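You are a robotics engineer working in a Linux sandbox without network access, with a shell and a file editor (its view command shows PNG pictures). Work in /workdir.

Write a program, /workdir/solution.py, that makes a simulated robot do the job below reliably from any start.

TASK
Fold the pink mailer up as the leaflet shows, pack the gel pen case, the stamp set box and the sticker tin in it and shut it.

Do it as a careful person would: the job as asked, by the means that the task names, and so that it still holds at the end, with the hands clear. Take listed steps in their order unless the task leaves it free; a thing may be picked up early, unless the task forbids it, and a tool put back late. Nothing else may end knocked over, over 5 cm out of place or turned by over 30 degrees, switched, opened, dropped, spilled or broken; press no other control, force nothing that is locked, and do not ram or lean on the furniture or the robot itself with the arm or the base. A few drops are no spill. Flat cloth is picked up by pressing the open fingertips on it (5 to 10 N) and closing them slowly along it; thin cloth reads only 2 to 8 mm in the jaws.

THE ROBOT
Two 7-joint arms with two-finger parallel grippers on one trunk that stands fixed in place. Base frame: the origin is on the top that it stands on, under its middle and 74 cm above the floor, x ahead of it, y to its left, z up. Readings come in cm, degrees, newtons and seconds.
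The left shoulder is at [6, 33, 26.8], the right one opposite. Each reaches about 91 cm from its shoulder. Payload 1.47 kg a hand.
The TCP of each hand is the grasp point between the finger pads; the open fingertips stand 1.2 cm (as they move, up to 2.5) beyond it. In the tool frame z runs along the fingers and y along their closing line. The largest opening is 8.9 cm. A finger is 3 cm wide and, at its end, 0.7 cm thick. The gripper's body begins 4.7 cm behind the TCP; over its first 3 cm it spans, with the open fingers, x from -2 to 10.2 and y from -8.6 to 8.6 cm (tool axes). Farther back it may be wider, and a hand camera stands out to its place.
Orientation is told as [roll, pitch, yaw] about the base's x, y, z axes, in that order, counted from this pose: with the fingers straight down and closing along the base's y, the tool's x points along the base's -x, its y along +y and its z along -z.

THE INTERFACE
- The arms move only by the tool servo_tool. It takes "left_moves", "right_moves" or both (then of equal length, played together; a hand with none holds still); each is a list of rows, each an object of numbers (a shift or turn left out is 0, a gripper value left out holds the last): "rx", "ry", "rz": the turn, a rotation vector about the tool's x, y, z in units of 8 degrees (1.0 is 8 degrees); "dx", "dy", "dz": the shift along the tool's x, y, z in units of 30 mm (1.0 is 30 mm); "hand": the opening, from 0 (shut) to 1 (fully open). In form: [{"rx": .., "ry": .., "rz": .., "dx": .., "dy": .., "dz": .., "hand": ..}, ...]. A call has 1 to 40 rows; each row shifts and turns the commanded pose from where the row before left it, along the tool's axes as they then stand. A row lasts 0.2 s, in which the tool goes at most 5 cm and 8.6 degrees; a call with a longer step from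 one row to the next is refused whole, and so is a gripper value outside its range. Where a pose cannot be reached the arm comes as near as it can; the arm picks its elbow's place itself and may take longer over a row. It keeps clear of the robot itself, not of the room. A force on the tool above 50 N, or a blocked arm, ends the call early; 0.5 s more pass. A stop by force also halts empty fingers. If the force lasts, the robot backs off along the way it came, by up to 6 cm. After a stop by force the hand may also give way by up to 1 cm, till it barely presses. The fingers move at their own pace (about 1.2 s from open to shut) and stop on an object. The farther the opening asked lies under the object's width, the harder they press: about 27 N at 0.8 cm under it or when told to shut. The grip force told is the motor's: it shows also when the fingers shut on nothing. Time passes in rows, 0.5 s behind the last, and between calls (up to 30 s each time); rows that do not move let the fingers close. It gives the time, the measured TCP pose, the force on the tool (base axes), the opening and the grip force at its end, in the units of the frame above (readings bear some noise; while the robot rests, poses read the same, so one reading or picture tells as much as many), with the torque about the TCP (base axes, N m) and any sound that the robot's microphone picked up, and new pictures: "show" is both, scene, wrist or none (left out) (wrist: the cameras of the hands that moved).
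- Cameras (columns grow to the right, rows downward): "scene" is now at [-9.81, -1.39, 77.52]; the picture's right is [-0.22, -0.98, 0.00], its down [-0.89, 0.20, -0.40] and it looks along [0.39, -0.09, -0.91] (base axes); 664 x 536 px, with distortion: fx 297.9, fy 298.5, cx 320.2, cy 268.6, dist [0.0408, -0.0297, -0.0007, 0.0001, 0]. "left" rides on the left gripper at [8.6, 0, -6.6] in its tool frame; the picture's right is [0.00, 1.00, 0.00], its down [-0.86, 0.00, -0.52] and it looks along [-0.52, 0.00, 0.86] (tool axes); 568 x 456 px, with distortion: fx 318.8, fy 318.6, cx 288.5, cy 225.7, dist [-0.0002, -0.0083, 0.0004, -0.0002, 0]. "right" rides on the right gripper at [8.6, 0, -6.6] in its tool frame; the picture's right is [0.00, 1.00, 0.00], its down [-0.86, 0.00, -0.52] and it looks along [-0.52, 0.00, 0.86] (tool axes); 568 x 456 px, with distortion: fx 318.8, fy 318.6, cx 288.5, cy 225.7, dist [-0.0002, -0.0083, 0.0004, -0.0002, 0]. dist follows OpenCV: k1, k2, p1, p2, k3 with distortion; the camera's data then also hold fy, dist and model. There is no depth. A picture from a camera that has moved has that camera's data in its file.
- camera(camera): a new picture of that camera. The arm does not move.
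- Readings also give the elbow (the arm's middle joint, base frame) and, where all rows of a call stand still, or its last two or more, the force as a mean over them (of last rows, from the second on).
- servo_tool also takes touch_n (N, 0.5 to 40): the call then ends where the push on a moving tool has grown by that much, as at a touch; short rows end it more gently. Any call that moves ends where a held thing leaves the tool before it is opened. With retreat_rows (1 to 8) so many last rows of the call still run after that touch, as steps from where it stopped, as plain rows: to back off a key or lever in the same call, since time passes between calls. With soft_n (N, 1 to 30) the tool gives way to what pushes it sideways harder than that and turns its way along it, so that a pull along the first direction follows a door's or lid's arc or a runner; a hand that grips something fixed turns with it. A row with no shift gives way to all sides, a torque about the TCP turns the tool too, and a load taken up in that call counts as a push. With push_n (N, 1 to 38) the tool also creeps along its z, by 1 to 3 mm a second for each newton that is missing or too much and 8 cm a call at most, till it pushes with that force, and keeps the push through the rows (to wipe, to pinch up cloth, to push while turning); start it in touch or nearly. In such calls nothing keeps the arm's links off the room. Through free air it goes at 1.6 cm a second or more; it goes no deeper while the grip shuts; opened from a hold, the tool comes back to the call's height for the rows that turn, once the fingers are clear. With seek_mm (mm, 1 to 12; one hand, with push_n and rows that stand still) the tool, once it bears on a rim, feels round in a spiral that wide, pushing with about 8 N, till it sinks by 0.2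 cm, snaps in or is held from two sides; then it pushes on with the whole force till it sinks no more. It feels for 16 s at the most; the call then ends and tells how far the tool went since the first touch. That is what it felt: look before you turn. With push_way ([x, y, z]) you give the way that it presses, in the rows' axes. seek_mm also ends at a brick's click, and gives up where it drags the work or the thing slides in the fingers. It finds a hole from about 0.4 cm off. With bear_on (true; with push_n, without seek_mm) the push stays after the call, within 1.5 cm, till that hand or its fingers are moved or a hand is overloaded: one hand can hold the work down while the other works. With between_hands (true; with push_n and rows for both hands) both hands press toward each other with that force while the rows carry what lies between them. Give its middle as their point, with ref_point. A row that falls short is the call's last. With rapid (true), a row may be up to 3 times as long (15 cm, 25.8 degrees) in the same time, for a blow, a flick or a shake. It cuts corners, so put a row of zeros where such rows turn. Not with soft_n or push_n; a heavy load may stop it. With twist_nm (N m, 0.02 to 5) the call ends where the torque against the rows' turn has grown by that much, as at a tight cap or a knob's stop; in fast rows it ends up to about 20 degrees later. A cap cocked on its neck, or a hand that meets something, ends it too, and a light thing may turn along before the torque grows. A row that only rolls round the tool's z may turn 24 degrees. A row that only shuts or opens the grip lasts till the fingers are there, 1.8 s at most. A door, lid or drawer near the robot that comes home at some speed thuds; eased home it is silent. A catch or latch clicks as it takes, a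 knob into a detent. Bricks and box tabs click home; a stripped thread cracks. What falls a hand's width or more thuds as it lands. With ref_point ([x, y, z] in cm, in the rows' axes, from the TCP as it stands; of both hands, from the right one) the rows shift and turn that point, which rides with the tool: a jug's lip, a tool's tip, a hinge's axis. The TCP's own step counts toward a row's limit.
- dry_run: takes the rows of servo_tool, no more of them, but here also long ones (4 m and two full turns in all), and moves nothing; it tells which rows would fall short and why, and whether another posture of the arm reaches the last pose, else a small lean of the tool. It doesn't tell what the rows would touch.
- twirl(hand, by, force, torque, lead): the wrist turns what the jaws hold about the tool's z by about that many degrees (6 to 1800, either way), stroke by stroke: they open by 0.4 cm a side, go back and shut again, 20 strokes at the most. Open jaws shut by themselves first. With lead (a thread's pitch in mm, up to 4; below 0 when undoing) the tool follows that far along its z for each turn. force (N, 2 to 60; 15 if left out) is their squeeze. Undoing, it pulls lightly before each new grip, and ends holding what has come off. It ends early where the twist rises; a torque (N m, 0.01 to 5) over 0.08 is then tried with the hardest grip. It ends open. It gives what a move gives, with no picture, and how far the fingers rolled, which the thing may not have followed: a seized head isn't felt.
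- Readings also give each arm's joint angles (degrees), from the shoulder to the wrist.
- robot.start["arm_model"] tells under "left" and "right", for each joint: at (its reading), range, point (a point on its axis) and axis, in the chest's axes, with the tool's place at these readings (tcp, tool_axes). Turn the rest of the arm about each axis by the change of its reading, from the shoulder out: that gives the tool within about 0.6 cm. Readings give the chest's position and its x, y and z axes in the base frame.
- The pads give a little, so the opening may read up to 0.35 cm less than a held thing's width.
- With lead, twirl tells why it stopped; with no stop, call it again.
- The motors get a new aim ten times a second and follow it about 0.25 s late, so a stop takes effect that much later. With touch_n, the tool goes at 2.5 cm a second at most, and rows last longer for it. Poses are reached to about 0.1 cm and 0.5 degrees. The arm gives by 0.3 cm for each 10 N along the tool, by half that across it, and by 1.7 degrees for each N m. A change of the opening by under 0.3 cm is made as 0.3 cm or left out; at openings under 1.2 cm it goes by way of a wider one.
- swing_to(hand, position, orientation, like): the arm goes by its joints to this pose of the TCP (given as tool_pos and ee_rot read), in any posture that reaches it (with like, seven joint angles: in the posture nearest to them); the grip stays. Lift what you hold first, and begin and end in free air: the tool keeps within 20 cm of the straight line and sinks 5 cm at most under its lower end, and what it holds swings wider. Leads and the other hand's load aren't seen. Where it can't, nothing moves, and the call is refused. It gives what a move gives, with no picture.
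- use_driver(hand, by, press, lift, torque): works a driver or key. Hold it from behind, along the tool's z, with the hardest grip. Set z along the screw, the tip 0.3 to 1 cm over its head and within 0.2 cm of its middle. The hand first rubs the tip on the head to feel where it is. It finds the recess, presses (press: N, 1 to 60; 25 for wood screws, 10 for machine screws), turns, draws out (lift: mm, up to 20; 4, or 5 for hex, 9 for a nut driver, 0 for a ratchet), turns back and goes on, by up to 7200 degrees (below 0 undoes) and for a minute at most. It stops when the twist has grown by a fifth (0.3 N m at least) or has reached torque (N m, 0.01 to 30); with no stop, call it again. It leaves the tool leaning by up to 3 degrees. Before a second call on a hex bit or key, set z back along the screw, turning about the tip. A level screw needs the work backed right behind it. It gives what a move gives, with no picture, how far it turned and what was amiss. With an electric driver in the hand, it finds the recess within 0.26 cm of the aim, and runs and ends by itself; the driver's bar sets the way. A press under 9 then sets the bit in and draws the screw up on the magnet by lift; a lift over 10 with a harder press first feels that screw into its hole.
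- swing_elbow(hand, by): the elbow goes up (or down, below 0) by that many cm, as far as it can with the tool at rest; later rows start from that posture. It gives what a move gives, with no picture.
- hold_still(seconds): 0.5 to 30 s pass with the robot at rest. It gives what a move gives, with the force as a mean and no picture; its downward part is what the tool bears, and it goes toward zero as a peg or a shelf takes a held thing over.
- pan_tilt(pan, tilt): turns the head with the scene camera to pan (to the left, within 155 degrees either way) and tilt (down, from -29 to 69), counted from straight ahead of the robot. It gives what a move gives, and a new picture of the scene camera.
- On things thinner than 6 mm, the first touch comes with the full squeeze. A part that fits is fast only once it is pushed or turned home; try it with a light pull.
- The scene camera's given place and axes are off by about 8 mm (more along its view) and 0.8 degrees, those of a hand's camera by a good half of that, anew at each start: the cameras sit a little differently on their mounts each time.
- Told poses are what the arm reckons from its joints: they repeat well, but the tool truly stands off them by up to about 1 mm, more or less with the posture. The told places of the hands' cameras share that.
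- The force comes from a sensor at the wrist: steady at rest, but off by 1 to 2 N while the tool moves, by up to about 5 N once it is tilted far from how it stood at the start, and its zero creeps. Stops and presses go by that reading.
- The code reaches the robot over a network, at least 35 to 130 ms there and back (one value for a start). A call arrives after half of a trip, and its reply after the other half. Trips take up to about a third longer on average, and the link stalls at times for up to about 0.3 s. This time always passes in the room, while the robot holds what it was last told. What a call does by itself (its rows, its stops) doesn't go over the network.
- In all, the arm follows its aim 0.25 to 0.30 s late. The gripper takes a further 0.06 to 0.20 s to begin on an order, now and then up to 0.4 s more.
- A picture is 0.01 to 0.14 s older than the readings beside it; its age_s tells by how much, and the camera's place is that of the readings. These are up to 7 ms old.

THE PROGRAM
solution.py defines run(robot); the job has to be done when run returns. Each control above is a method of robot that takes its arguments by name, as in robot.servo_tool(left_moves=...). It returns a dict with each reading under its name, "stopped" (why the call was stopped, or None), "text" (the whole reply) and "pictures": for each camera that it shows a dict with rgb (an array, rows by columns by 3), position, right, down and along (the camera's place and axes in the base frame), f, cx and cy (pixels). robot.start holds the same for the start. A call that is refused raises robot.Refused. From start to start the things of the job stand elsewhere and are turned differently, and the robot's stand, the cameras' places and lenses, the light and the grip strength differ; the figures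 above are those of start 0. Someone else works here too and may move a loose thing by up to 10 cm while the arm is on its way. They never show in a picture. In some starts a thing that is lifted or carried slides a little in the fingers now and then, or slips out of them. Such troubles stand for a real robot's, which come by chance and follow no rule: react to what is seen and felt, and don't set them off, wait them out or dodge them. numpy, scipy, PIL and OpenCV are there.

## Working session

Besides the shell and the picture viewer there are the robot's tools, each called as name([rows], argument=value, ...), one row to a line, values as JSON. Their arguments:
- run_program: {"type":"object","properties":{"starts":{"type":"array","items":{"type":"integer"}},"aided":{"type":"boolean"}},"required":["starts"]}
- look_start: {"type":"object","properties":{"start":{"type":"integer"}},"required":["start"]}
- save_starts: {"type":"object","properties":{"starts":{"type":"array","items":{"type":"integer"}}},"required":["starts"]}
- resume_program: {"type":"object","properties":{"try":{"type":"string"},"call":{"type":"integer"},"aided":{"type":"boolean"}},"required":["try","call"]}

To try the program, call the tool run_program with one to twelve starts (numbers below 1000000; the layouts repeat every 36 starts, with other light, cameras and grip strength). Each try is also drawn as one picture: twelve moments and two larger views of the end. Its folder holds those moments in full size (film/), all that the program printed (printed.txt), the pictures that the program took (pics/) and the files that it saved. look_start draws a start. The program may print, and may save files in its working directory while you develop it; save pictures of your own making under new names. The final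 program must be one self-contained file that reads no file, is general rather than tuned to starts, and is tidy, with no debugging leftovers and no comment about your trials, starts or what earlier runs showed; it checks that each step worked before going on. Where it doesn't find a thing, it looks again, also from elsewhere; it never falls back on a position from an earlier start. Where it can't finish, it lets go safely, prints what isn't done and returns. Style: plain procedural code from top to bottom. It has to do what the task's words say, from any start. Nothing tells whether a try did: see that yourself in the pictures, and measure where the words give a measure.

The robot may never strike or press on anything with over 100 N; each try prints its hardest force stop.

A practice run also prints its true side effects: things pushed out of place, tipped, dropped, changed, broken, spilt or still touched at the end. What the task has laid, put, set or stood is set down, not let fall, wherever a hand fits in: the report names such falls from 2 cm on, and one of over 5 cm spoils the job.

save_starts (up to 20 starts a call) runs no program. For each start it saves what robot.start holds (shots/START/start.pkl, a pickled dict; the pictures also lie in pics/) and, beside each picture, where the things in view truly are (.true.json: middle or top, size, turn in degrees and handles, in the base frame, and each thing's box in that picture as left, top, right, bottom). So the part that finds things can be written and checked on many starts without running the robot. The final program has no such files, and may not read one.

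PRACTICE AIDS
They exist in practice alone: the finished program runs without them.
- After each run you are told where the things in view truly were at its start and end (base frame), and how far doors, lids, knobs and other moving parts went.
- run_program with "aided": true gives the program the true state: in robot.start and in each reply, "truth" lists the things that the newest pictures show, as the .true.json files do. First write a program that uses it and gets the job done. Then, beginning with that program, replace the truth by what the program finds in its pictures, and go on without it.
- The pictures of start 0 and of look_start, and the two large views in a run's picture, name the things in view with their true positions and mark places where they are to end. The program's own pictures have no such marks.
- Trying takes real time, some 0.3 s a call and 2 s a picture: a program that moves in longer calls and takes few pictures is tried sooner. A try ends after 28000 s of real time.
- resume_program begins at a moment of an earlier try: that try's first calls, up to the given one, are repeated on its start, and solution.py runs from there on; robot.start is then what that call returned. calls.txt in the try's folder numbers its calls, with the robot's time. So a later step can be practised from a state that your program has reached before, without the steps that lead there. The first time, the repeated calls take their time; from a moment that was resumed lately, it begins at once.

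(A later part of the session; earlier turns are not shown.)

```bash
cd /workdir; cat src/g_steps.py
```

```text
# ---------------------------------------------------------------- finding things

def in_place(hand, way):
    return placed(STATE['box'], sided(hand, way))


def follow(hand, way, step=3.0, swivel=8.0):
    if not move(hand, in_place(hand, way), step, swivel):
        raise Trouble(f'the {hand} hand could not go its way')


def go_to(hand, way, height=0.0):
    """Brings a hand through free air to a waypoint by the mailer."""
    if not travel(hand, eased(hand, in_place(hand, way)[0]), height):
        raise Trouble(f'the {hand} hand could not get to its place')


def raised(waypoint, height):
    return shift(z=height) @ waypoint[0], waypoint[1]


def survey():
    """Looks over the table from above until the blank and the things to pack are found."""
    move_hands({hand: [(aim(hand)[0], 0.0)] for hand in HANDS})
    pictures, fits = [], {name: (0.25, None) for name in ITEMS}
    for x, y, lean in ((38, 36, 15), (46, 36, 38), (38, 16, 15), (30, 58, 15), (52, 20, 30)):
        for hand in HANDS:
            waypoint = sided(hand, [fingers_at([x, y, 45], tool_axes(Z * cos(lean) - X * sin(lean), X))])[0]
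            if len(pictures) < 2 and swing(hand, waypoint) or travel(hand, waypoint):
                pictures.append(take_picture(hand))
                for name in ITEMS:
                    fits[name] = max(fits[name], find_item(pictures[-1], name, MAP_CORNER, MAP_SIZE, 0.4), key=lambda fit: fit[0])
        B = find_blank(pictures) if len(pictures) > 2 else None
        if B is not None and all(I is not None for _, I in fits.values()):
            STATE['items'] = {name: I for name, (_, I) in fits.items()}
            STATE['box'] = fit_mailer(pictures, B, {})[0]
            map_room(pictures, STATE['box'])
            return
    raise Trouble('the blank or one of the things to pack is not to be seen')


def look(hand, loose=(), picture=None):
    """Updates the mailer's pose and its loose creases from a hand's camera. Tells whether it was seen well."""
    picture = picture or take_picture(hand)
    B, folds, rough = STATE['box'], STATE['folds'], not STATE['mount'][hand].any()
    fits = [fit_mailer([picture], B, folds, loose, rough)]
    if fits[0][3] < 0.75:
        guesses = [(B, dict(folds, **{name: folds.get(name, 0) + change})) for name in loose[:1] for change in (-45, -30, -15, 15, 30)]
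        fits += [fit_mailer([picture], *guess, loose, rough) for guess in guesses + [(search_mailer(picture, B, folds), folds)]]
    B, folds, _, share = max(fits, key=lambda fit: fit[3] + 0.1 * (fit is fits[0]))
    STATE['share'] = share  # dev
    if share > 0.5:
        STATE['box'], STATE['folds'] = B, folds
    return share > 0.5


def calibrate(lead):
    """Views the flat blank from two sides with each camera, to learn where it lies and how the cameras sit."""
    for _ in range(3):
        pictures, poses = [], []
        for hand in (lead, OTHER[lead]):
            if within_reach(hand, LOOKOUT):
                travel(hand, eased(hand, in_place(hand, LOOKOUT)[0]))
        for hand in (lead, OTHER[lead]):
            for way in (OVERLOOK, LOOKOUT):
                if within_reach(hand, way) and travel(hand, eased(hand, in_place(hand, way)[0])):
                    untwist(hand)
                    picture = take_picture(hand)
                    if look(hand, picture=picture):
                        pictures.append(picture)
                        poses.append(STATE['box'])
        if len(poses) > 1 and max(pose_gap(B, poses[-1]) for B in poses) < 2.5:
            B, _, mounts, share = fit_mailer(pictures, STATE['box'], {}, calibrate=True)
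            note('calibrated', len(pictures), round(share, 2), {h: m.round(1) for h, m in mounts.items()})
            if share > 0.7:
                STATE['box'], STATE['mount'] = B, mounts
                return
    raise Trouble('the blank is not to be seen well enough')


# ---------------------------------------------------------------- folding the tray

def set_folds(**angles):
    STATE['folds'].update({name.replace('_', ' '): angle for name, angle in angles.items()})


def feel_down(hand, push, depth, step):
    """Lowers a hand step by step, by a depth at most, until it bears on something with this force."""
    zero = force(hand)[2]
    for _ in range(int(depth / step)):
        nudge(hand, -step * Z)
        if force(hand)[2] - zero > push:
            return


def drag():
    """Where the flat blank lies too near or too far, drags it by its floor. Gives the hand that is to lead."""
    for _ in range(6):
        before = STATE['box']
        cost, lead = min((starting_unease(hand, before[None])[0], hand) for hand in HANDS)
        hand = max(HANDS, key=lambda hand: leeway(hand, before[None], [ON_FLOOR])[0])
        path = plan_drag(hand)[:7] if cost > 12 else []
        note('lead', lead, round(cost), [np.round([*B[:2, 3], yaw_of(B)]) for B in [STATE['box']] + path[-1:]], STATE.get('planned'))
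        if len(path) < 2:
            break
        go_to(hand, [raised(ON_FLOOR, 20)])
        if look(hand) and pose_gap(before, STATE['box']) < 3:
            follow(hand, [raised(ON_FLOOR, 0.6)])
            press_down(hand, 11)
            G = inverse(before) @ aim(hand)[0]
            move(hand, [(B @ G, ON_FLOOR[1]) for B in path], 1.5)
            nudge(hand, 20 * Z)
            STATE['box'] = path[len(path) * 2 // 3]
        if not look(hand):
            check(hand)
    return lead


def raise_front(lead):
    """One hand pins the floor; the other works a fingertip under the front wall, raises it and pinches it."""
    helper = OTHER[lead]
    spot, y = lifting_choices()[np.argmin(lifting_unease(lead, STATE['box'][None]))]
    before = STATE['box']
    go_to(lead, [pad(13.4, y + 1, 13, 3)])
    go_to(helper, [raised(spot, 8)])
    if not look(lead) or pose_gap(before, STATE['box']) > 2:
        return False
    follow(helper, [raised(spot, 0.4)], 2.0)
    if not press_down(helper, 27) or not look(lead):
        follow(helper, [raised(spot, 8)])
        return False
    follow(lead, [pad(13.0, y, 1.0, 3), pad(12.9, y, 0.25, 3)])
    feel_down(lead, 2.5, 0.5, 0.12)
    for inward, down in ((1.0, 0.25), (0.5, 0.1)):
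        nudge(lead, STATE['box'][:3, :3] @ [-inward, 0, -down], 0.2)
    follow(lead, [pad(HALF_DEPTH + WALL * cos(a) - 1.1, y, WALL * sin(a) - 0.3, 3) for a in (4, 10, 20, 30, 40)], 0.5)
    follow(lead, [pad(13.5, y, 4, 3), pad(13.5, y, 2, 15), pad(13, y, 0.25, 15)] + lifting_way(y)[:-2])
    follow(lead, lifting_way(y)[-2:], 0.5)
    held = 0.15 < grip(lead, 0) < 0.6
    follow(helper, [raised(spot, 3), raised(spot, 10)])
    if held:
        set_folds(front=LIFTED)
    else:
        grip(lead, 4)
        nudge(lead, 9 * Z)
    return held


def holding(hand, least=0.15):
    if opening(hand) < least:
        raise Trouble(f'the mailer has slipped from the {hand} hand')


def slide(lead, lying):
    """Slides the mailer by its front wall to a good place for the next stage; the other hand goes along above it."""
    helper = OTHER[lead]
    path = plan_slide(lead, lying)
    note('plan', lying[-1], len(path), [np.round([*B[:2, 3], yaw_of(B)]) for B in path[-1:]], STATE['planned'])
    if path:
        go_to(helper, LOOKOUT)
        G = inverse(STATE['box']) @ aim(lead)[0]
        move_hands({lead: [(B @ G, 0.0) for B in path], helper: [eased(helper, placed(B, sided(helper, LOOKOUT))[0]) for B in path]}, 2.2, 6.0)
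        STATE['box'] = measured(lead) @ inverse(G)
        STATE['box'] = flat_pose(*STATE['box'][:2, 3], yaw_of(STATE['box']))
        holding(lead)
    return bool(path)


def within_reach(hand, way):
    return leeway(hand, np.eye(4)[None], [eased(hand, in_place(hand, way)[0])])[0] > -1


def check(hand, loose=()):
    """Looks at the mailer from the side, and from above if that shows too little. Gives the picture."""
    for way in (LOOKOUT, pokes([(12, 18, 28)], 15), pokes([(8, 6, 36)], 0)):
        if within_reach(hand, way):
            go_to(hand, way)
            untwist(hand)
            picture = take_picture(hand)
            if look(hand, loose, picture):
                return picture
    raise Trouble('the mailer is not to be seen as it should be')


def own_grip(hand):
    """The pose that a hand holds in the mailer's frame, as the left hand's."""
    return sided(hand, [(inverse(STATE['box']) @ aim(hand)[0], 0.0)])[0][0]


def tip_floor(lead):
    """Tips the floor over the pinned back wall, so far that the crease keeps most of a right angle, and lays it down again."""
    helper, G, zero = OTHER[lead], own_grip(lead), force(lead)[2]
    spot = tipping_choices()[np.argmin(tipping_unease(lead, STATE['box'][None]))]
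    go_to(helper, [raised(spot, 12)])
    follow(helper, [raised(spot, 3), raised(spot, 0.4)])
    if not press_down(helper, 15):
        raise Trouble('the back wall could not be pinned')
    follow(lead, [(tipped(a) @ G, 0.0) for a in np.linspace(0, 105, 12)[1:]])
    # Once the helper has gone, only the pressure on the floor keeps the back wall from sliding.
    sunk = 0.0
    while sunk < 0.7 and force(lead)[2] - zero < 11:
        sunk += 0.12
        nudge(lead, -0.12 * Z)
    follow(helper, [(shift(-0.5, 0.5, 1.7) @ spot[0], 0.0), (shift(-4, 15, 20) @ spot[0], 0.0)])
    go_to(helper, pokes([(4, 21, 24)], 25))
    for angles in ((110, 115), (120, 125), (130, 134, 138)):
        note('  tip', angles[0], round(sunk, 2), force(lead).round())
        if not move(lead, in_place(lead, [(shift(z=-sunk * (138 - a) / 33) @ tipped(a) @ G, 0.0) for a in angles])) or force(lead)[2] - zero > 30:
            break
    else:
        wait(10)
    follow(lead, [(tipped(a) @ G, 0.0) for a in np.linspace(angles[0], 0, 14)[1:]])


def raise_back(lead):
    helper = OTHER[lead]
    follow(lead, [(about([HALF_DEPTH, 0, CARD / 2], Y, LIFTED - 90) @ own_grip(lead), 0.0)], 1.0, 4.0)
    set_folds(front=90)
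    check(helper)
    for _ in range(3):
        tip_floor(lead)
        holding(lead)
        set_folds(back=66)
        check(helper, ('back',))
        if STATE['folds']['back'] > 57:
            return
    raise Trouble('the back wall does not stay up')


def fold_ears(hand, up):
    """Folds the two ears on one side in, far enough to spring back to a right angle."""
    follow(hand, TO_FRONT_EAR + ear_way(1, 90, 3))
    wait(3)
    follow(hand, TO_BACK_EAR + ear_way(-1, min(STATE['folds']['back'] + 3, 90), up))
    wait(3)
    follow(hand, FROM_BACK_EAR)
    set_folds(**{hand + ' front ear': 92, hand + ' back ear': 92})


def take_ears(hand):
    """Pinches the two folded ears and takes the mailer over from the other hand. The front wall is first made to lean
    like the back wall; pressing the ears down then rights both."""
    other, angle = OTHER[hand], np.clip(STATE['folds']['back'], 77.5, 79.5)
    hinge = STATE['box'] @ about([HALF_DEPTH, 0, CARD / 2], Y, 90 - angle) @ inverse(STATE['box'])
    move(other, placed(hinge, [aim(other)]), 1.0, 4.0)
    follow(hand, [straddle(0, 9, 10, 4.0), straddle(0, 9, 2.0, 4.0)])
    follow(hand, [straddle(0, 9.1, 2.0, 1.0)], 0.5)
    grip(hand, 0)
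    holding(hand)
    grip(other, 3)
    nudge(other, 8 * Z)
    zero = force(hand)[2]
    feel_down(hand, 4, 1.6, 0.2)
    goal = measured(hand)[2, 3] - 0.085 * (89 - angle)
    for _ in range(12):
        over = measured(hand)[2, 3] - goal
        if over < 0.1 or force(hand)[2] - zero > 25:
            break
        nudge(hand, -np.clip(over - 0.15, 0.1, 0.3) * Z)
    note('  pressed', round(force(hand)[2] - zero), round(measured(hand)[2, 3] - goal, 2), round(measured(hand)[2, 3] - 2.4, 2))
    nudge(hand, (measured(hand)[2, 3] - aim(hand)[0][2, 3] - 0.05) * Z, 0.3)
    set_folds(back=88, front=88)


def roll_side(hand):
    """Raises a side wall, rolls it over the ears and presses its tabs into the floor, while the other hand holds the far side."""
    other = OTHER[hand]
    G = own_grip(other)
    follow(hand, UNDER_SIDE[:1])
    follow(other, [(shift(z=1.5) @ about([0, HALF_WIDTH, 0], -X, 8) @ G, 0.0)], 1.0, 3.0)
    follow(hand, UNDER_SIDE[1:], 2.0)
    follow(other, [(G, 0.0)], 1.0, 3.0)
    holding(other)
    follow(hand, SIDE_UP, 2.0)
    clicks = STATE['clicks']
    follow(hand, SIDE_OVER, 1.0)
    grip(hand, 0)
    note('side', hand, 'width', opening(hand), 'clicks', STATE['clicks'] - clicks)
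    nudge(hand, -0.3 * Z)
    grip(hand, 3)
    follow(hand, [straddle(0.5, 9.25, 9, 3), straddle(0.5, 9.2, 8.7, 0)])
    grip(hand, 0)
    follow(hand, [straddle(0.5, 9.2, 7.6, 0)])
    press_down(hand, 22)
    nudge(hand, 2.5 * Z)
    note('  clicks', STATE['clicks'] - clicks)
    if STATE['clicks'] == clicks:
        raise Trouble(f'the tabs of the {hand} side have not clicked home')
    set_folds(**{f'{hand} {name}': 90 for name in ('outer', 'top', 'inner', 'front ear', 'back ear')})


def take_side(hand):
    """Pinches a finished side wall and takes the mailer over from the other hand."""
    other = OTHER[hand]
    follow(hand, [straddle(0.5, 9.25, 9.5, 3.5)])
    grip(hand, 3.5)
    follow(hand, [straddle(0.5, 9.25, 2.3, 3.5)])
    follow(hand, [straddle(0.5, 9.25, 2.3, 1.3)], 0.5)
    grip(hand, 0)
    holding(hand, 0.6)
    grip(other, 3)
    follow(other, [straddle(0, 9.25, 10, 3)])


def bend_lid_back(hand):
    """Leaves the lid leaning back, to make room for a hand in the tray."""
    follow(hand, bending_way())
    wait(3)
    follow(hand, bending_way()[3:4] + pokes([(0, 5, 14.5), (2, 16, 15)]))
    set_folds(lid=-21)


def take_front(hand, y):
    go_to(hand, [front_pinch(y, 10.5, 2.4)])
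    grip(hand, 2.4)
    follow(hand, [front_pinch(y, 3, 2.4)])
    follow(hand, [front_pinch(y)])
    grip(hand, 0)
    holding(hand)


def let_go(hand):
    grip(hand, 2.4)
    nudge(hand, 8 * Z)


def fold_tray():
    """Folds the blank into an open tray. Gives the hand that has led."""
    for _ in range(4):
        lead = drag()
        calibrate(lead)
        if raise_front(lead):
            break
    else:
        raise Trouble('the front wall could not be raised')
    helper = OTHER[lead]
    slide(lead, FLAT)
    raise_back(lead)
    if slide(lead, WALLED):
        check(helper, ('back',))
    fold_ears(helper, 1.5)
    follow(helper, RIGHTING_BACK)
    set_folds(back=79)
    check(helper, ('back',))
    take_ears(helper)
    check(lead)
    bend_lid_back(lead)
    check(lead, ('lid',))
    fold_ears(lead, 1.8)
    check(lead, ('lid',))
    roll_side(lead)
    take_side(lead)
    check(helper, ('lid',))
    roll_side(helper)
    set_folds(front=89, back=89)
    check(helper, ('lid',))
    let_go(lead)
    if plan_slide(lead, FORMED):
        take_front(lead, 4)
        slide(lead, FORMED)
        let_go(lead)
    return lead


# ---------------------------------------------------------------- packing

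OVER_RIM, OVER_LID = 10.0, 29.0


def lid_gap(way):
    """How far a hand keeps from the lid on a way."""
    points = rim_points(STATE['box'], STATE['folds'])[:, 0]
    points = points[points[:, 2] > RIM + 1]
    gaps = []
    for T, width in way:
        balls = hand_balls(width)
        gaps.append(np.min(np.linalg.norm(apply(T, balls[:, :3])[:, None] - points, axis=-1) - balls[:, 3:]))
    return min(gaps)


def cross(hand, waypoint, carrying=False):
    """Takes a hand to a waypoint, by the side of the mailer or else over its lid."""
    here, B = aim(hand), STATE['box']
    ends = apply(inverse(B), [here[0][:3, 3], waypoint[0][:3, 3]])
    inner = np.argmin(np.linalg.norm(ends[:, :2], axis=1))
    T, width = (here, waypoint)[inner]
    aside = [eased(hand, (B @ shift(1, 20 * np.sign(ends[1 - inner, 1])) @ inverse(B) @ T, width))]
    for stops in ([], aside):
        ways = [round_shoulder(hand, a, b) for a, b in zip([here] + stops, stops + [waypoint])]
        way = sum(ways, [])
        rows = split_into_rows({hand: way}, 3.0, 15.0)[hand]
        if lid_gap(rows) > min(2.0, lid_gap([here, waypoint]) - 0.5) and stretch(hand, np.array([T for T, _ in rows])).min() > SHORTEST:
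            note('  cross low', len(stops))
            if move(hand, way, 3.5, 8.4, carrying=carrying) or STATE['reply']['stopped']:
                return not STATE['reply']['stopped']
            break
    note('  cross high')
    return travel(hand, waypoint, OVER_LID, 3.5, carrying)


def park(hand):
    """Puts a hand out to its side, where it leaves the table to the other one."""
    waypoint = sided(hand, [fingers_at([38, 66, 32], tool_axes(Z, X))])[0]
    if pose_gap(aim(hand)[0], waypoint[0]) > 1 and not travel(hand, waypoint, OVER_LID):
        raise Trouble(f'the {hand} hand could not get out of the way')


def spot_item(picture, name, reach=14.0):
    """Updates an item's pose from a picture, if it shows near its last place. Gives how far off it was, or None."""
    last = STATE['items'][name]
    margin, base = reach + 9, last[2, 3]
    fit, I = find_item(picture, name, last[:2, 3] - margin, (2 * margin,) * 2, 0.3, base)
    if fit > 0.2:
        fit, I = find_item(picture, name, I[:2, 3] - 10, (20, 20), 0.1, base, yaw_of(I) + np.arange(-6, 7))
    STATE['fit'] = fit  # dev
    if fit < 0.35:
        note('  item not seen', round(fit, 2))
        return None
    STATE['items'][name] = I = I @ flat_pose(0, 0, 180 * (last[:3, 0] @ I[:3, 0] < 0))
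    check_item(name, I, pose_gap(last, I))  # dev
    return pose_gap(last, I)


def choose_grasp(I, target):
    """The hand and its grasp on an item that leave the arm the most room, there and at the target."""
    choices = []
    for hand in HANDS:
        taking = grasp_leeway(hand, I[None])[:, 0]
        putting = grasp_leeway(hand, np.array([target, target @ flat_pose(0, 0, 180)])).max(1)
        choices += [(min(a, b, 8) + 0.01 * (a + b) - (k >= 2) * 3, hand, G) for k, (a, b, G) in enumerate(zip(taking, putting, grasps()))]
    return max(choices, key=lambda choice: choice[0])[1:]


def pick(hand, name, G):
    """Looks at an item on the way down to it, grips it and lifts it. Gives the hand's pose in its frame, or None."""
    width = ITEMS[name][0][1]
    wide = width + (1.0 if inside(name) else 2.2)

    def over(height, gap=wide):
        T = STATE['items'][name] @ G
        return eased(hand, fingers_at(T[:3, 3] + height * Z, T[:3, :3], gap))

    if not cross(hand, over(13)):
        return None
    off = spot_item(take_picture(hand), name)
    if off is None:
        seek_item(hand, name)
    if off is None or off > 4 or not move(hand, [over(4)]):
        return None
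    off = spot_item(take_picture(hand), name)
    if off is not None and off < 3 and move(hand, [over(3), over(2)]):
        zero = force(hand)[2]
        if move(hand, [over(0)], 1.0) and force(hand)[2] - zero < 4 + 6 * inside(name):
            move(hand, [over(0, width)], 0.5)
            if abs(grip(hand, 0) - width) < 0.45:
                held = inverse(STATE['items'][name]) @ aim(hand)[0]
                if nudge(hand, (OVER_RIM - STATE['items'][name][2, 3]) * Z, 2.0, carrying=True):
                    return held
    note('  pick failed', force(hand).round())
    grip(hand, wide)
    nudge(hand, 10 * Z)
    return None


def seek_item(hand, name):
    """Looks for an item from higher up, round its last place and then over the whole table."""
    last = STATE['items'][name]
    for x, y in (last[:2, 3], (34, 25 * SIDE[hand]), (40, 0), (25, 55 * SIDE[hand])):
        if travel(hand, eased(hand, fingers_at([x + 5, y, 36], tool_axes(Z, X))), OVER_LID):
            fit, I = find_item(take_picture(hand), name, MAP_CORNER, MAP_SIZE, 0.4, 0.0)
            if fit > 0.25:
                STATE['items'][name] = I
                return
    raise Trouble(f'the {name} is not to be seen')


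def inside(name):
    x, y, _ = apply(inverse(STATE['box']), STATE['items'][name][:3, 3])
    return abs(x) < HALF_DEPTH - 1.5 and abs(y) < HALF_WIDTH - 3


def packed(name):
    """Whether an item lies in the tray, clear of where the lid's wings and its tuck flap will go."""
    x, y, _ = np.abs(apply(inverse(STATE['box']) @ STATE['items'][name], [(*p, 0) for p in oblong(*ITEMS[name][0][:2])])).T
    return x.max() < 4.4 and y.max() < 7.3


def put(hand, name, held, level):
    """Carries an item to the middle of the tray, sets it down and looks at the two."""
    width = ITEMS[name][0][1]

    def over(height, aside=0.0):
        return eased(hand, (shift(z=height) @ there @ held @ shift(aside), aim(hand)[1]))

    for _ in range(3):
        places = [STATE['box'] @ flat_pose(0.2, 0, yaw, level) for yaw in (90, -90)]
        there = max(places, key=lambda F: leeway(hand, F[None], [(held, 0)])[0])
        down = cross(hand, over(OVER_RIM - level), carrying=True) and move(hand, [over(2.5)], 2.0, carrying=True, touch_n=12)
        down = down and move(hand, [over(0.25)], 1.0, carrying=True)
        note('  put', down, opening(hand), force(hand).round())
        if down or opening(hand) < width - 0.6 or 'left the tool' in (STATE['reply']['stopped'] or ''):
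            break
        nudge(hand, (OVER_LID - measured(hand)[2, 3]) * Z, carrying=True)
        look(hand, ('lid',))
    else:
        raise Trouble(f'the {name} does not go into the tray')
    STATE['items'][name] = flat_pose(*(measured(hand) @ inverse(held))[:2, 3], yaw_of(there), level * down)
    grip(hand, width + 0.8)
    nudge(hand, max(12 - measured(hand)[2, 3], 3) * Z)
    cross(hand, over(19, 3))
    picture = take_picture(hand)
    look(hand, (), picture)
    if spot_item(picture, name) is None:
        seek_item(hand, name)
    note('  in box', np.round([*(inverse(STATE['box']) @ STATE['items'][name])[:2, 3], yaw_of(inverse(STATE['box']) @ STATE['items'][name]) % 180], 1))


def pack_item(name, level):
    for _ in range(6):
        hand, G = choose_grasp(STATE['items'][name], STATE['box'] @ flat_pose(0, 0, 90, level))
        note('  with', hand)
        park(OTHER[hand])
        untwist(hand)
        held = pick(hand, name, G)
        if held is not None:
            put(hand, name, held, level)
        if packed(name):
            return
    raise Trouble(f'the {name} could not be packed')


def pack():
    level = CARD
    for name in ITEMS:
        pack_item(name, level)
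        level += ITEMS[name][0][2]


# ---------------------------------------------------------------- shutting

def sticks_out(picture, name):
    """Whether a picture shows pink where this panel would stand if it were not folded."""
    folded, flat = (silhouette(picture, STATE['box'], dict(STATE['folds'], **{name: angle})) for angle in (90, 10))
    region = (flat > 0) & (cv2.dilate(folded, np.ones((9, 9))) == 0) & (picture['free'] > 0)
    note('  sticks out', region.sum(), np.mean(picture['pink'][region] > 0.2).round(2))
    return region.sum() > 100 and np.mean(picture['pink'][region] > 0.2) > 0.35


def fold_wing(hand):
    check(hand, ('lid',))
    for _ in range(3):
        sweep, out = wing_way(STATE['folds']['lid'])
        follow(hand, sweep)
        wait(4)
        follow(hand, out)
        set_folds(**{hand + ' wing': 97})
        if not sticks_out(check(hand, ('lid',)), hand + ' wing'):
            return
    raise Trouble(f'the {hand} wing of the lid does not stay folded')


def hold_by_rim(hand):
    go_to(hand, [on_rim(13, 12)])
    grip(hand, FULL)
    follow(hand, [on_rim(9.1, 9), on_rim(9.1, 7.7)])
    if not press_down(hand, 26):
        raise Trouble('the tray could not be held down')


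def close_lid(hand):
    """Pushes the lid down, bends the tuck flap, leads it behind the front wall and presses the lid home."""
    start = STATE['folds']['lid']
    behind = lid_spot(start - 15, 9.5)
    follow(hand, edges([(0, 16.4), behind], 19, 1, 0) + edges([behind], 6, 1, 0))
    follow(hand, edges([lid_spot(a, 9.5) for a in (*np.arange(start, 80, 15), 80, 89)], 6, 1, 0), 2.0)
    wait(6)
    follow(hand, edges([(8.9, 7.2)]) + TUCK_BEND, 1.0)
    wait(2)
    follow(hand, TUCK_ROUND, 2.0)
    follow(hand, TUCK_IN, 1.0)
    follow(hand, LID_HOME[:3])
    follow(hand, LID_HOME[3:], 1.0)
    wait(6)
    nudge(hand, 6 * Z)
    set_folds(lid=90, tuck=90)


def shut(lead):
    helper = OTHER[lead]
    for hand in HANDS:
        go_to(hand, LOOKOUT, 24)
    check(lead, ('lid',))
    take_front(lead, 2)
    fold_wing(helper)
    hold_by_rim(helper)
    let_go(lead)
    fold_wing(lead)
    for _ in range(3):
        close_lid(lead)
        check(lead, ('lid', 'tuck'))
        if STATE['folds']['lid'] > 83:
            return
    raise Trouble('the lid does not stay shut')


def stand_clear():
    """Sets down what a hand still carries, lets go and raises both hands."""
    for hand in HANDS:
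        take_measured_aim(hand)
        if aim(hand)[1] == 0 and opening(hand) > 3:
            nudge(hand, -measured(hand)[2, 3] * Z, 1.0, touch_n=6)
        if aim(hand)[1] == 0 and opening(hand) > 0.15:
            grip(hand, opening(hand) + 1.5)
    for hand in HANDS:
        nudge(hand, max(24 - measured(hand)[2, 3], 0) * Z)


def run(robot):
    begin(robot)
    to_do = ['folding the mailer', 'packing it', 'shutting it']
    try:
        survey()
        lead = fold_tray()
        to_do.pop(0)
        pack()
        to_do.pop(0)
        shut(lead)
        print('Done: the mailer is folded, packed and shut.')
    except (Trouble, robot.Refused) as why:
        note('TROUBLE', why)
        print(f'Not done: {", ".join(to_do)}; {why}.')
    stand_clear()
```

```bash
cd /workdir; cat src/a_core.py src/b_arm.py src/c_blank.py
```

```text
import re

import numpy as np
import cv2
from scipy import ndimage
from scipy.spatial.transform import Rotation

# Lengths are in cm, angles in degrees, forces in newtons. A pose is a 4 x 4 matrix.
HANDS = ('left', 'right')
SIDE = {'left': 1, 'right': -1}
OTHER = {'left': 'right', 'right': 'left'}
X, Y, Z = np.eye(3)
FULL = 8.88
TOOL_DOWN = np.diag([-1.0, 1.0, -1.0])
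STATE = {'clicks': 0, 'mount': {hand: np.zeros(6) for hand in HANDS}, 'folds': {}, 'items': {}}


class Trouble(Exception):
    """A step has failed and cannot be made good."""


# ---------------------------------------------------------------- geometry

def sin(a):
    return np.sin(np.radians(a))


def cos(a):
    return np.cos(np.radians(a))


def unit(v):
    return np.asarray(v, float) / np.linalg.norm(v)


def turn(axis, angle):
    return Rotation.from_rotvec(np.radians(angle) * np.asarray(axis, float)).as_matrix()


def pose(position, axes=np.eye(3)):
    T = np.eye(4)
    T[:3, :3] = axes
    T[:3, 3] = position
    return T


def shift(x=0.0, y=0.0, z=0.0):
    return pose([x, y, z])


def about(point, axis, angle):
    """The turn about an axis through a point."""
    R = turn(axis, angle)
    return pose(np.asarray(point, float) - R @ point, R)


def flat_pose(x, y, yaw, z=0.0):
    return pose([x, y, z], turn(Z, yaw))


def yaw_of(T):
    return np.degrees(np.arctan2(T[1, 0], T[0, 0]))


def apply(T, points):
    return np.asarray(points, float) @ T[:3, :3].T + T[:3, 3]


def carried(frames, points):
    """Points as they lie in each of many frames."""
    return np.einsum('nij,kj->nki', frames[:, :3, :3], np.asarray(points, float)) + frames[:, None, :3, 3]


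def inverse(T):
    return pose(-T[:3, :3].T @ T[:3, 3], T[:3, :3].T)


def tool_axes(wrist_side, camera_side):
    """Tool axes with the wrist and the camera towards the given sides of the fingertips."""
    z = -unit(wrist_side)
    x = unit(camera_side - z * np.dot(camera_side, z))
    return np.column_stack([x, np.cross(z, x), z])


def tip_length(width):
    """How far the fingertips stand beyond the TCP at this opening."""
    return np.sqrt(5.5 ** 2 - (width / 2 - 0.9) ** 2) - 3.0


def fingers_at(point, axes, width=0.0, spot=(0.0, 0.0)):
    """The waypoint (pose, opening) that puts a spot (tool x, y) of the fingertips' plane on a point."""
    return pose(np.asarray(point, float) - axes @ [spot[0], spot[1], tip_length(width)], axes), width


def placed(T, waypoints):
    return [(T @ P, width) for P, width in waypoints]


# ---------------------------------------------------------------- moving

def measured(hand):
    reply = STATE['reply']
    axes = Rotation.from_euler('xyz', reply[hand + '_ee_rot'], degrees=True).as_matrix() @ TOOL_DOWN
    return pose(reply[hand + '_tool_pos'], axes)


def force(hand):
    return np.array(STATE['reply'][hand + '_wrist_force'], float)


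def opening(hand):
    return STATE['reply'][hand + '_gripper_width']


def joints(hand):
    return np.array(STATE['reply'][hand + '_joint angles'], float)


def aim(hand):
    """The waypoint that the hand was last told."""
    return STATE['aim'][hand]


def take_measured_aim(hand):
    STATE['aim'][hand] = measured(hand), STATE['aim'][hand][1]


def split_into_rows(ways, step, swivel):
    """Waypoints for every row, per hand, from the hands' aims along their ways."""
    last = {hand: aim(hand) for hand in ways}
    rows = {hand: [] for hand in ways}
    for targets in zip(*ways.values()):
        legs = {}
        for hand, (T, width) in zip(ways, targets):
            start = last[hand][0]
            legs[hand] = T[:3, 3] - start[:3, 3], Rotation.from_matrix(start[:3, :3].T @ T[:3, :3]).as_rotvec(), width
        count = int(max(max(1, np.ceil(np.linalg.norm(d) / step - 1e-6), np.ceil(np.degrees(np.linalg.norm(r)) / swivel - 1e-6))
                        for d, r, _ in legs.values()))
        for hand, (d, r, width) in legs.items():
            start, start_width = last[hand]
            for k in np.arange(1, count + 1) / count:
                axes = start[:3, :3] @ Rotation.from_rotvec(k * r).as_matrix()
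                rows[hand].append((pose(start[:3, 3] + k * d, axes), start_width + k * (width - start_width)))
            last[hand] = rows[hand][-1]
    return rows


def row_between(a, b):
    step = inverse(a[0]) @ b[0]
    values = np.r_[step[:3, 3] / 3.0, Rotation.from_matrix(step[:3, :3]).as_rotvec(degrees=True) / 8.0]
    row = dict(zip(('dx', 'dy', 'dz', 'rx', 'ry', 'rz'), map(float, values)))
    if abs(a[1] - b[1]) > 1e-6:
        row['hand'] = float(np.clip(b[1] / FULL, 0, 1))
    return row


def take_reply(reply):
    STATE['reply'] = reply
    STATE['clicks'] += sum(line.count('click') for line in reply['text'].splitlines() if line.startswith('heard'))
    return reply


def move_hands(ways, step=3.0, swivel=8.0, carrying=False, resumes=3, **options):
    """Takes one or both hands along their waypoints. Tells whether they got to the end."""
    rows = split_into_rows(ways, step, swivel)
    count = len(next(iter(rows.values())))
    for first in range(0, count, 40):
        moves = {}
        for hand in rows:
            part = [aim(hand)] + rows[hand][first:first + 40]
            moves[hand + '_moves'] = [row_between(a, b) for a, b in zip(part, part[1:])]
            STATE['aim'][hand] = part[-1]
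        reply = take_reply(STATE['robot'].servo_tool(**moves, **options))
        if reply['stopped']:
            note('stopped:', reply['stopped'])
            # A stop drops the aims of both hands. One for card that parts from the fingers does no harm.
            row = re.search(r'row (\d+)', reply['stopped'])
            at = min(first + (int(row.group(1)) if row else 40), count) - 1
            rest = {hand: rows.get(hand, [aim(hand)] * count)[at:] for hand in HANDS}
            for hand in HANDS:
                STATE['aim'][hand] = measured(hand), rest[hand][0][1]
            if carrying or not resumes or 'left the tool' not in reply['stopped']:
                return False
            return move_hands(rest, step, swivel, resumes=resumes - 1, **options)
        short = [hand for hand in rows if pose_gap(measured(hand), aim(hand)[0]) > 2.5]
        for hand in short:
            note('short:', hand, round(pose_gap(measured(hand), aim(hand)[0]), 1), joints(hand), [l for l in reply['text'].splitlines() if not l.startswith(('left_', 'right_', 'chest', 'head', 'time', 'truth'))])
            take_measured_aim(hand)
        if short:
            return False
    return True


def pose_gap(A, B):
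    """The distance between two poses, a degree counting as 0.2 cm."""
    step = inverse(A) @ B
    return np.linalg.norm(step[:3, 3]) + 0.2 * np.degrees(Rotation.from_matrix(step[:3, :3]).magnitude())


def move(hand, way, step=3.0, swivel=8.0, **options):
    return move_hands({hand: way}, step, swivel, **options)


def nudge(hand, offset, step=3.0, **options):
    T, width = aim(hand)
    return move(hand, [(pose(offset) @ T, width)], step, **options)


def grip(hand, width):
    """Opens or shuts the fingers and gives the opening that they reach."""
    STATE['aim'][hand] = aim(hand)[0], width
    if take_reply(STATE['robot'].servo_tool(**{hand + '_moves': [{'hand': float(width / FULL)}, {'dx': 0.0}]}))['stopped']:
        note('grip stopped', STATE['reply']['stopped'])
        aims = {h: [aim(h)] * 4 for h in HANDS}
        for h in HANDS:
            take_measured_aim(h)
        move_hands(aims)
    return opening(hand)


def wait(seconds):
    take_reply(STATE['robot'].hold_still(seconds=float(seconds)))


def press_down(hand, push):
    """Lowers a hand that hovers just over something until it bears on it with this force."""
    zero = force(hand)[2]
    nudge(hand, -0.7 * Z, 0.35)
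    for _ in range(6):
        missing = push - (force(hand)[2] - zero)
        if missing < 0.15 * push:
            return True
        nudge(hand, -np.clip(missing / 30, 0.1, 0.6) * Z, 0.3)
    return False


# ---------------------------------------------------------------- the arms' reach

SHORTEST, LONGEST = 11.5, 62.0


def load_arms(start):
    chest = pose(start['chest position'], np.array(start['chest axes']).T)
    STATE['arms'] = {}
    for hand in HANDS:
        model = start['arm_model'][hand]
        axes = np.array([unit(a) for a in model['axis']]) @ chest[:3, :3].T
        cross = np.array([np.cross(np.eye(3), a) for a in axes])
        tool = chest @ pose(model['tcp'], Rotation.from_matrix(np.array(model['tool_axes']).T).as_matrix())
        STATE['arms'][hand] = dict(at=np.array(model['at']), range=np.array(model['range']), axes=axes, cross=cross,
                                   cross2=cross @ cross, points=apply(chest, model['point']), tool=tool)


def forward(hand, angles):
    """The tool's pose and the joints' points and axes at these joint angles."""
    arm = STATE['arms'][hand]
    change = np.radians(angles - arm['at'])[:, None, None]
    turns = np.eye(3) + np.sin(change) * arm['cross'] + (1 - np.cos(change)) * arm['cross2']
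    R, p, points, axes = np.eye(3), np.zeros(3), np.empty((7, 3)), np.empty((7, 3))
    for i in range(7):
        points[i], axes[i] = R @ arm['points'][i] + p, R @ arm['axes'][i]
        R = R @ turns[i]
        p = points[i] - R @ arm['points'][i]
    return pose(p, R) @ arm['tool'], points, axes


def solve_joints(hand, T, angles, rounds=40, settle=0):
    """Joint angles near the given ones that reach a pose, or None. The first `settle` rounds also ease the posture."""
    low, high = (STATE['arms'][hand]['range'] + [4, -4]).T
    for k in range(rounds):
        now, points, axes = forward(hand, angles)
        error = np.r_[T[:3, 3] - now[:3, 3], 25 * cv2.Rodrigues(T[:3, :3] @ now[:3, :3].T)[0].ravel()]
        size = np.linalg.norm(error)
        if size < 0.1 and k >= settle:
            return angles
        J = np.vstack([np.cross(axes, now[:3, 3] - points).T, 25 * axes.T])
        J_inv = J.T @ np.linalg.inv(J @ J.T + 2.0 * np.eye(6))
        change = J_inv @ error * min(1, 12 / (size + 1e-9))
        if k < settle:
            ease = -0.3 * ((2 * angles - low - high) / (high - low)) ** 5 - np.radians(angles) * [0, 0, 0.1, 0, 0.03, 0, 0]
            change += ease - J_inv @ (J @ ease)
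        angles = np.clip(angles + np.degrees(change), low, high)
    return None


def strain(hand, angles):
    low, high = STATE['arms'][hand]['range'].T
    return np.sum(((2 * angles - low - high) / (high - low)) ** 6) + np.radians(angles) ** 2 @ [0, 0, 0.3, 0, 0.05, 0, 0]


def posture_for(hand, T):
    """Easy joint angles for a pose, or None."""
    arm = STATE['arms'][hand]
    wrist = apply(T, [0, 0, -25]) - arm['points'][0]
    bearing = np.degrees(np.arctan2(wrist[1], wrist[0])) * np.sign(arm['axes'][0][2])
    found = []
    for twist, bend in ((0, 70), (70, 70), (-70, 70), (0, -20)):
        for roll in (-100, 100):
            found.append(solve_joints(hand, T, np.array([bearing, 10, 0, 90, twist, bend, roll], float), 60, 35))
    return min((angles for angles in found if angles is not None), key=lambda angles: strain(hand, angles), default=None)


def swing(hand, waypoint):
    """Goes by the joints to a waypoint in free air, in an easy posture."""
    T, width = waypoint
    angles = posture_for(hand, T)
    if angles is None:
        note('no posture', hand, T[:3, 3])
        return False
    orientation = Rotation.from_matrix(T[:3, :3] @ TOOL_DOWN).as_euler('xyz', degrees=True)
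    try:
        take_reply(STATE['robot'].swing_to(hand=hand, position=T[:3, 3].tolist(), orientation=orientation.tolist(), like=angles.tolist()))
    except STATE['robot'].Refused as why:
        note('swing refused', hand, why)
        return False
    if STATE['reply']['stopped'] or pose_gap(measured(hand), T) > 1.0:
        note('swing stopped', STATE['reply']['stopped'])
        take_measured_aim(hand)
        return False
    STATE['aim'][hand] = T, aim(hand)[1]
    return True


def untwist(hand):
    """Where a free arm has wound itself into a strained posture, swings it into an easy one, high over the table."""
    here, now = aim(hand), strain(hand, joints(hand))
    if now < 1.0:
        return
    above = eased(hand, (shift(z=max(40 - here[0][2, 3], 0)) @ here[0], here[1]))
    angles = posture_for(hand, above[0])
    if angles is not None and strain(hand, angles) < now - 0.7:
        note('untwist', hand, joints(hand).round(), angles.round())
        move(hand, [above], 4.5)
        swing(hand, above)
        move(hand, [here], 4.5)


def shoulder(hand):
    return STATE['arms'][hand]['points'][0]


def stretch(hand, T):
    """How far the middle of the wrist is from the shoulder, for one pose of the tool or for many."""
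    z = T[..., :3, 2]
    line = T[..., :3, 3] - 26.9 * z - shoulder(hand)
    along = np.sum(line * z, axis=-1)
    return np.hypot(along, np.linalg.norm(line - along[..., None] * z, axis=-1) - 7.6)


def wrist_roll(hand, T):
    """How far the camera's side is turned from the way that the arm points."""
    out = T[..., :2, 3] - 26.9 * T[..., :2, 2] - shoulder(hand)[:2]
    return (np.degrees(np.arctan2(T[..., 1, 0], T[..., 0, 0]) - np.arctan2(out[..., 1], out[..., 0])) + 180) % 360 - 180


def eased(hand, waypoint):
    """The waypoint, with the wrist leaning towards the shoulder as far as the arm's length asks."""
    T, width = waypoint
    tips = apply(T, [0, 0, tip_length(width)])
    for _ in range(90):
        if stretch(hand, T) <= LONGEST:
            break
        T = about(tips, unit(np.cross(shoulder(hand) - tips, T[:3, 2])), 0.5) @ T
    return T, width


def polar(hand, T, roll):
    """A pose as seen from the shoulder: bearing, distance, height, the camera's roll (near the given one) and the lean."""
    x, y, z = T[:3, 3] - shoulder(hand) * [1, 1, 0]
    bearing = np.degrees(np.arctan2(y, x))
    axis = np.cross(-Z, T[:3, 2])
    lean = axis / np.sinc(np.arccos(np.clip(-T[2, 2], -1, 1)) / np.pi)
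    heading = yaw_of(Rotation.from_rotvec(-lean).as_matrix() @ T[:3, :3])
    return np.array([bearing, np.hypot(x, y), z, roll + (heading - bearing - roll + 180) % 360 - 180, *lean[:2]])


def round_shoulder(hand, start, end, height=0.0):
    """A way between two waypoints that goes round the shoulder, no lower than a height."""
    roll = wrist_roll(hand, start[0])
    if abs(roll) > 120 and pose_gap(start[0], measured(hand)) < 3:
        roll = SIDE[hand] * joints(hand)[6]
    ends = np.array([polar(hand, start[0], roll), polar(hand, end[0], wrist_roll(hand, end[0]))])
    ends[:, 2] = np.maximum(ends[:, 2], height)
    count = 2 + int(np.max(np.abs(ends[1] - ends[0])[:4] / [12, 12, 12, 30]))
    way = []
    for bearing, distance, z, roll, *lean in np.linspace(*ends, count):
        axes = Rotation.from_rotvec([*lean, 0]).as_matrix() @ turn(Z, bearing + roll + 180) @ TOOL_DOWN
        way.append(eased(hand, (pose(shoulder(hand) * [1, 1, 0] + [distance * cos(bearing), distance * sin(bearing), z], axes), end[1])))
    return way + [end] if pose_gap(way[-1][0], end[0]) > 0.1 else way


def travel(hand, waypoint, height=0.0, step=4.5, carrying=False):
    """Takes a hand through free air to a waypoint, no lower than a height on the way."""
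    way = round_shoulder(hand, aim(hand), waypoint, height)
    if move(hand, way, step, 8.4, carrying=carrying):
        return True
    above = max(way[-2:], key=lambda w: w[0][2, 3]) if height else waypoint
    return not STATE['reply']['stopped'] and swing(hand, above) and move(hand, [waypoint], step, carrying=carrying)


def hand_balls(width):
    """Balls (middle in the tool's frame, radius) that cover a hand and its wrist."""
    tip = tip_length(width)
    fingers = [(x, s * (width / 2 + y), tip - z, r) for s in (1, -1)
               for x, y, z, r in ((0.8, 0.3, 0.7, 1.0), (-0.8, 0.3, 0.7, 1.0), (0, 0.6, 2.2, 1.7), (0, 1.0, 4.2, 1.8), (0, 2.6, 6.3, 2.0))]
    return np.array(fingers + [(0, 0, -6.5, 2.8), (0, 4.5, -7.5, 2.4), (0, -4.5, -7.5, 2.4), (8.8, 0, -6.8, 3.0), (6, 0, -10, 3.0),
                               (-3.5, 0, -10.6, 3.0), (0, 0, -11.5, 5.0), (0, 0, -17, 4.8), (0, 0, -22, 4.8), (0, 0, -27, 5.2)])


def robot_balls(hand):
    """Balls in the base frame that cover an arm as it stands."""
    balls = hand_balls(opening(hand))
    _, points, _ = forward(hand, joints(hand))
    chain = [points[0] * [1, 1, 0], points[0], points[3], points[5], points[6]]
    links = [np.r_[p, 6.5] for a, b in zip(chain, chain[1:]) for p in np.linspace(a, b, 8)]
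    return np.vstack([np.c_[apply(measured(hand), balls[:, :3]), balls[:, 3]], links])


# ---------------------------------------------------------------- the mailer
# Its frame lies on the table under the middle of its floor: x to the front wall, y to the left.

CARD = 0.3
HALF_DEPTH, HALF_WIDTH, WALL = 5.75, 9.58, 6.65
EAR_HINGE, WING_HINGE, LID_HINGE, TUCK_HINGE = 9.25, 8.42, -12.49, -23.65


def both_halves(half):
    return half + [(x, -y) for x, y in half[::-1]]


def list_panels():
    """Per panel, as the blank lies flat: its parent, a point of its crease, the way it extends and its outline."""
    panels = {
        'floor': (None, None, None, both_halves([(5.75, 9.58), (-5.75, 9.58)])),
        'front': ('floor', (5.75, 0), (1, 0), both_halves([(12.4, 9.25), (5.75, 9.25)])),
        'back': ('floor', (-5.75, 0), (-1, 0), both_halves([(-5.75, 9.25), (LID_HINGE, 9.25)])),
        'lid': ('back', (LID_HINGE, 0), (-1, 0), both_halves([(LID_HINGE, 8.42), (TUCK_HINGE, 8.42)])),
        'tuck': ('lid', (TUCK_HINGE, 0), (-1, 0), both_halves([(TUCK_HINGE, 8.0), (-27.7, 8.0), (-29.15, 7.4), (-29.78, 6.0)]))}
    ear = [(6.03, 9.25), (12.2, 9.25), (12.2, 11.7), (10.7, 14.55), (6.03, 14.55)]
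    for hand, s in SIDE.items():
        for name, parent, crease, outline in (
                ('front ear', 'front', EAR_HINGE, ear),
                ('back ear', 'back', EAR_HINGE, [(-x, y) for x, y in ear]),
                ('outer', 'floor', 9.58, [(5.9, 9.58), (5.9, 16.28), (-5.9, 16.28), (-5.9, 9.58)]),
                ('top', hand + ' outer', 16.28, [(5.45, 16.28), (5.45, 16.97), (-5.45, 16.97), (-5.45, 16.28)]),
                ('inner', hand + ' top', 16.97, [(5.45, 16.97), (5.2, 23.45), (-5.2, 23.45), (-5.45, 16.97)]),
                ('wing', 'lid', WING_HINGE, [(-12.7, 8.42), (-13.35, 10.3), (-15.0, 12.5), (-17.6, 14.22), (-20.95, 14.22), (-23.0, 8.42)])):
            panels[hand + ' ' + name] = parent, (0, s * crease), (0, s), [(x, s * y) for x, y in outline]
    return panels


PANELS = list_panels()


def panel_poses(folds):
    """Where each panel has gone from the flat blank, given the creases' angles."""
    poses = {}
    for name, (parent, crease, way, _) in PANELS.items():
        if parent is None:
            poses[name] = np.eye(4)
        elif folds.get(name):
            poses[name] = poses[parent] @ about([*crease, CARD / 2], np.cross([*way, 0], Z), folds[name])
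        else:
            poses[name] = poses[parent]
    return poses
```

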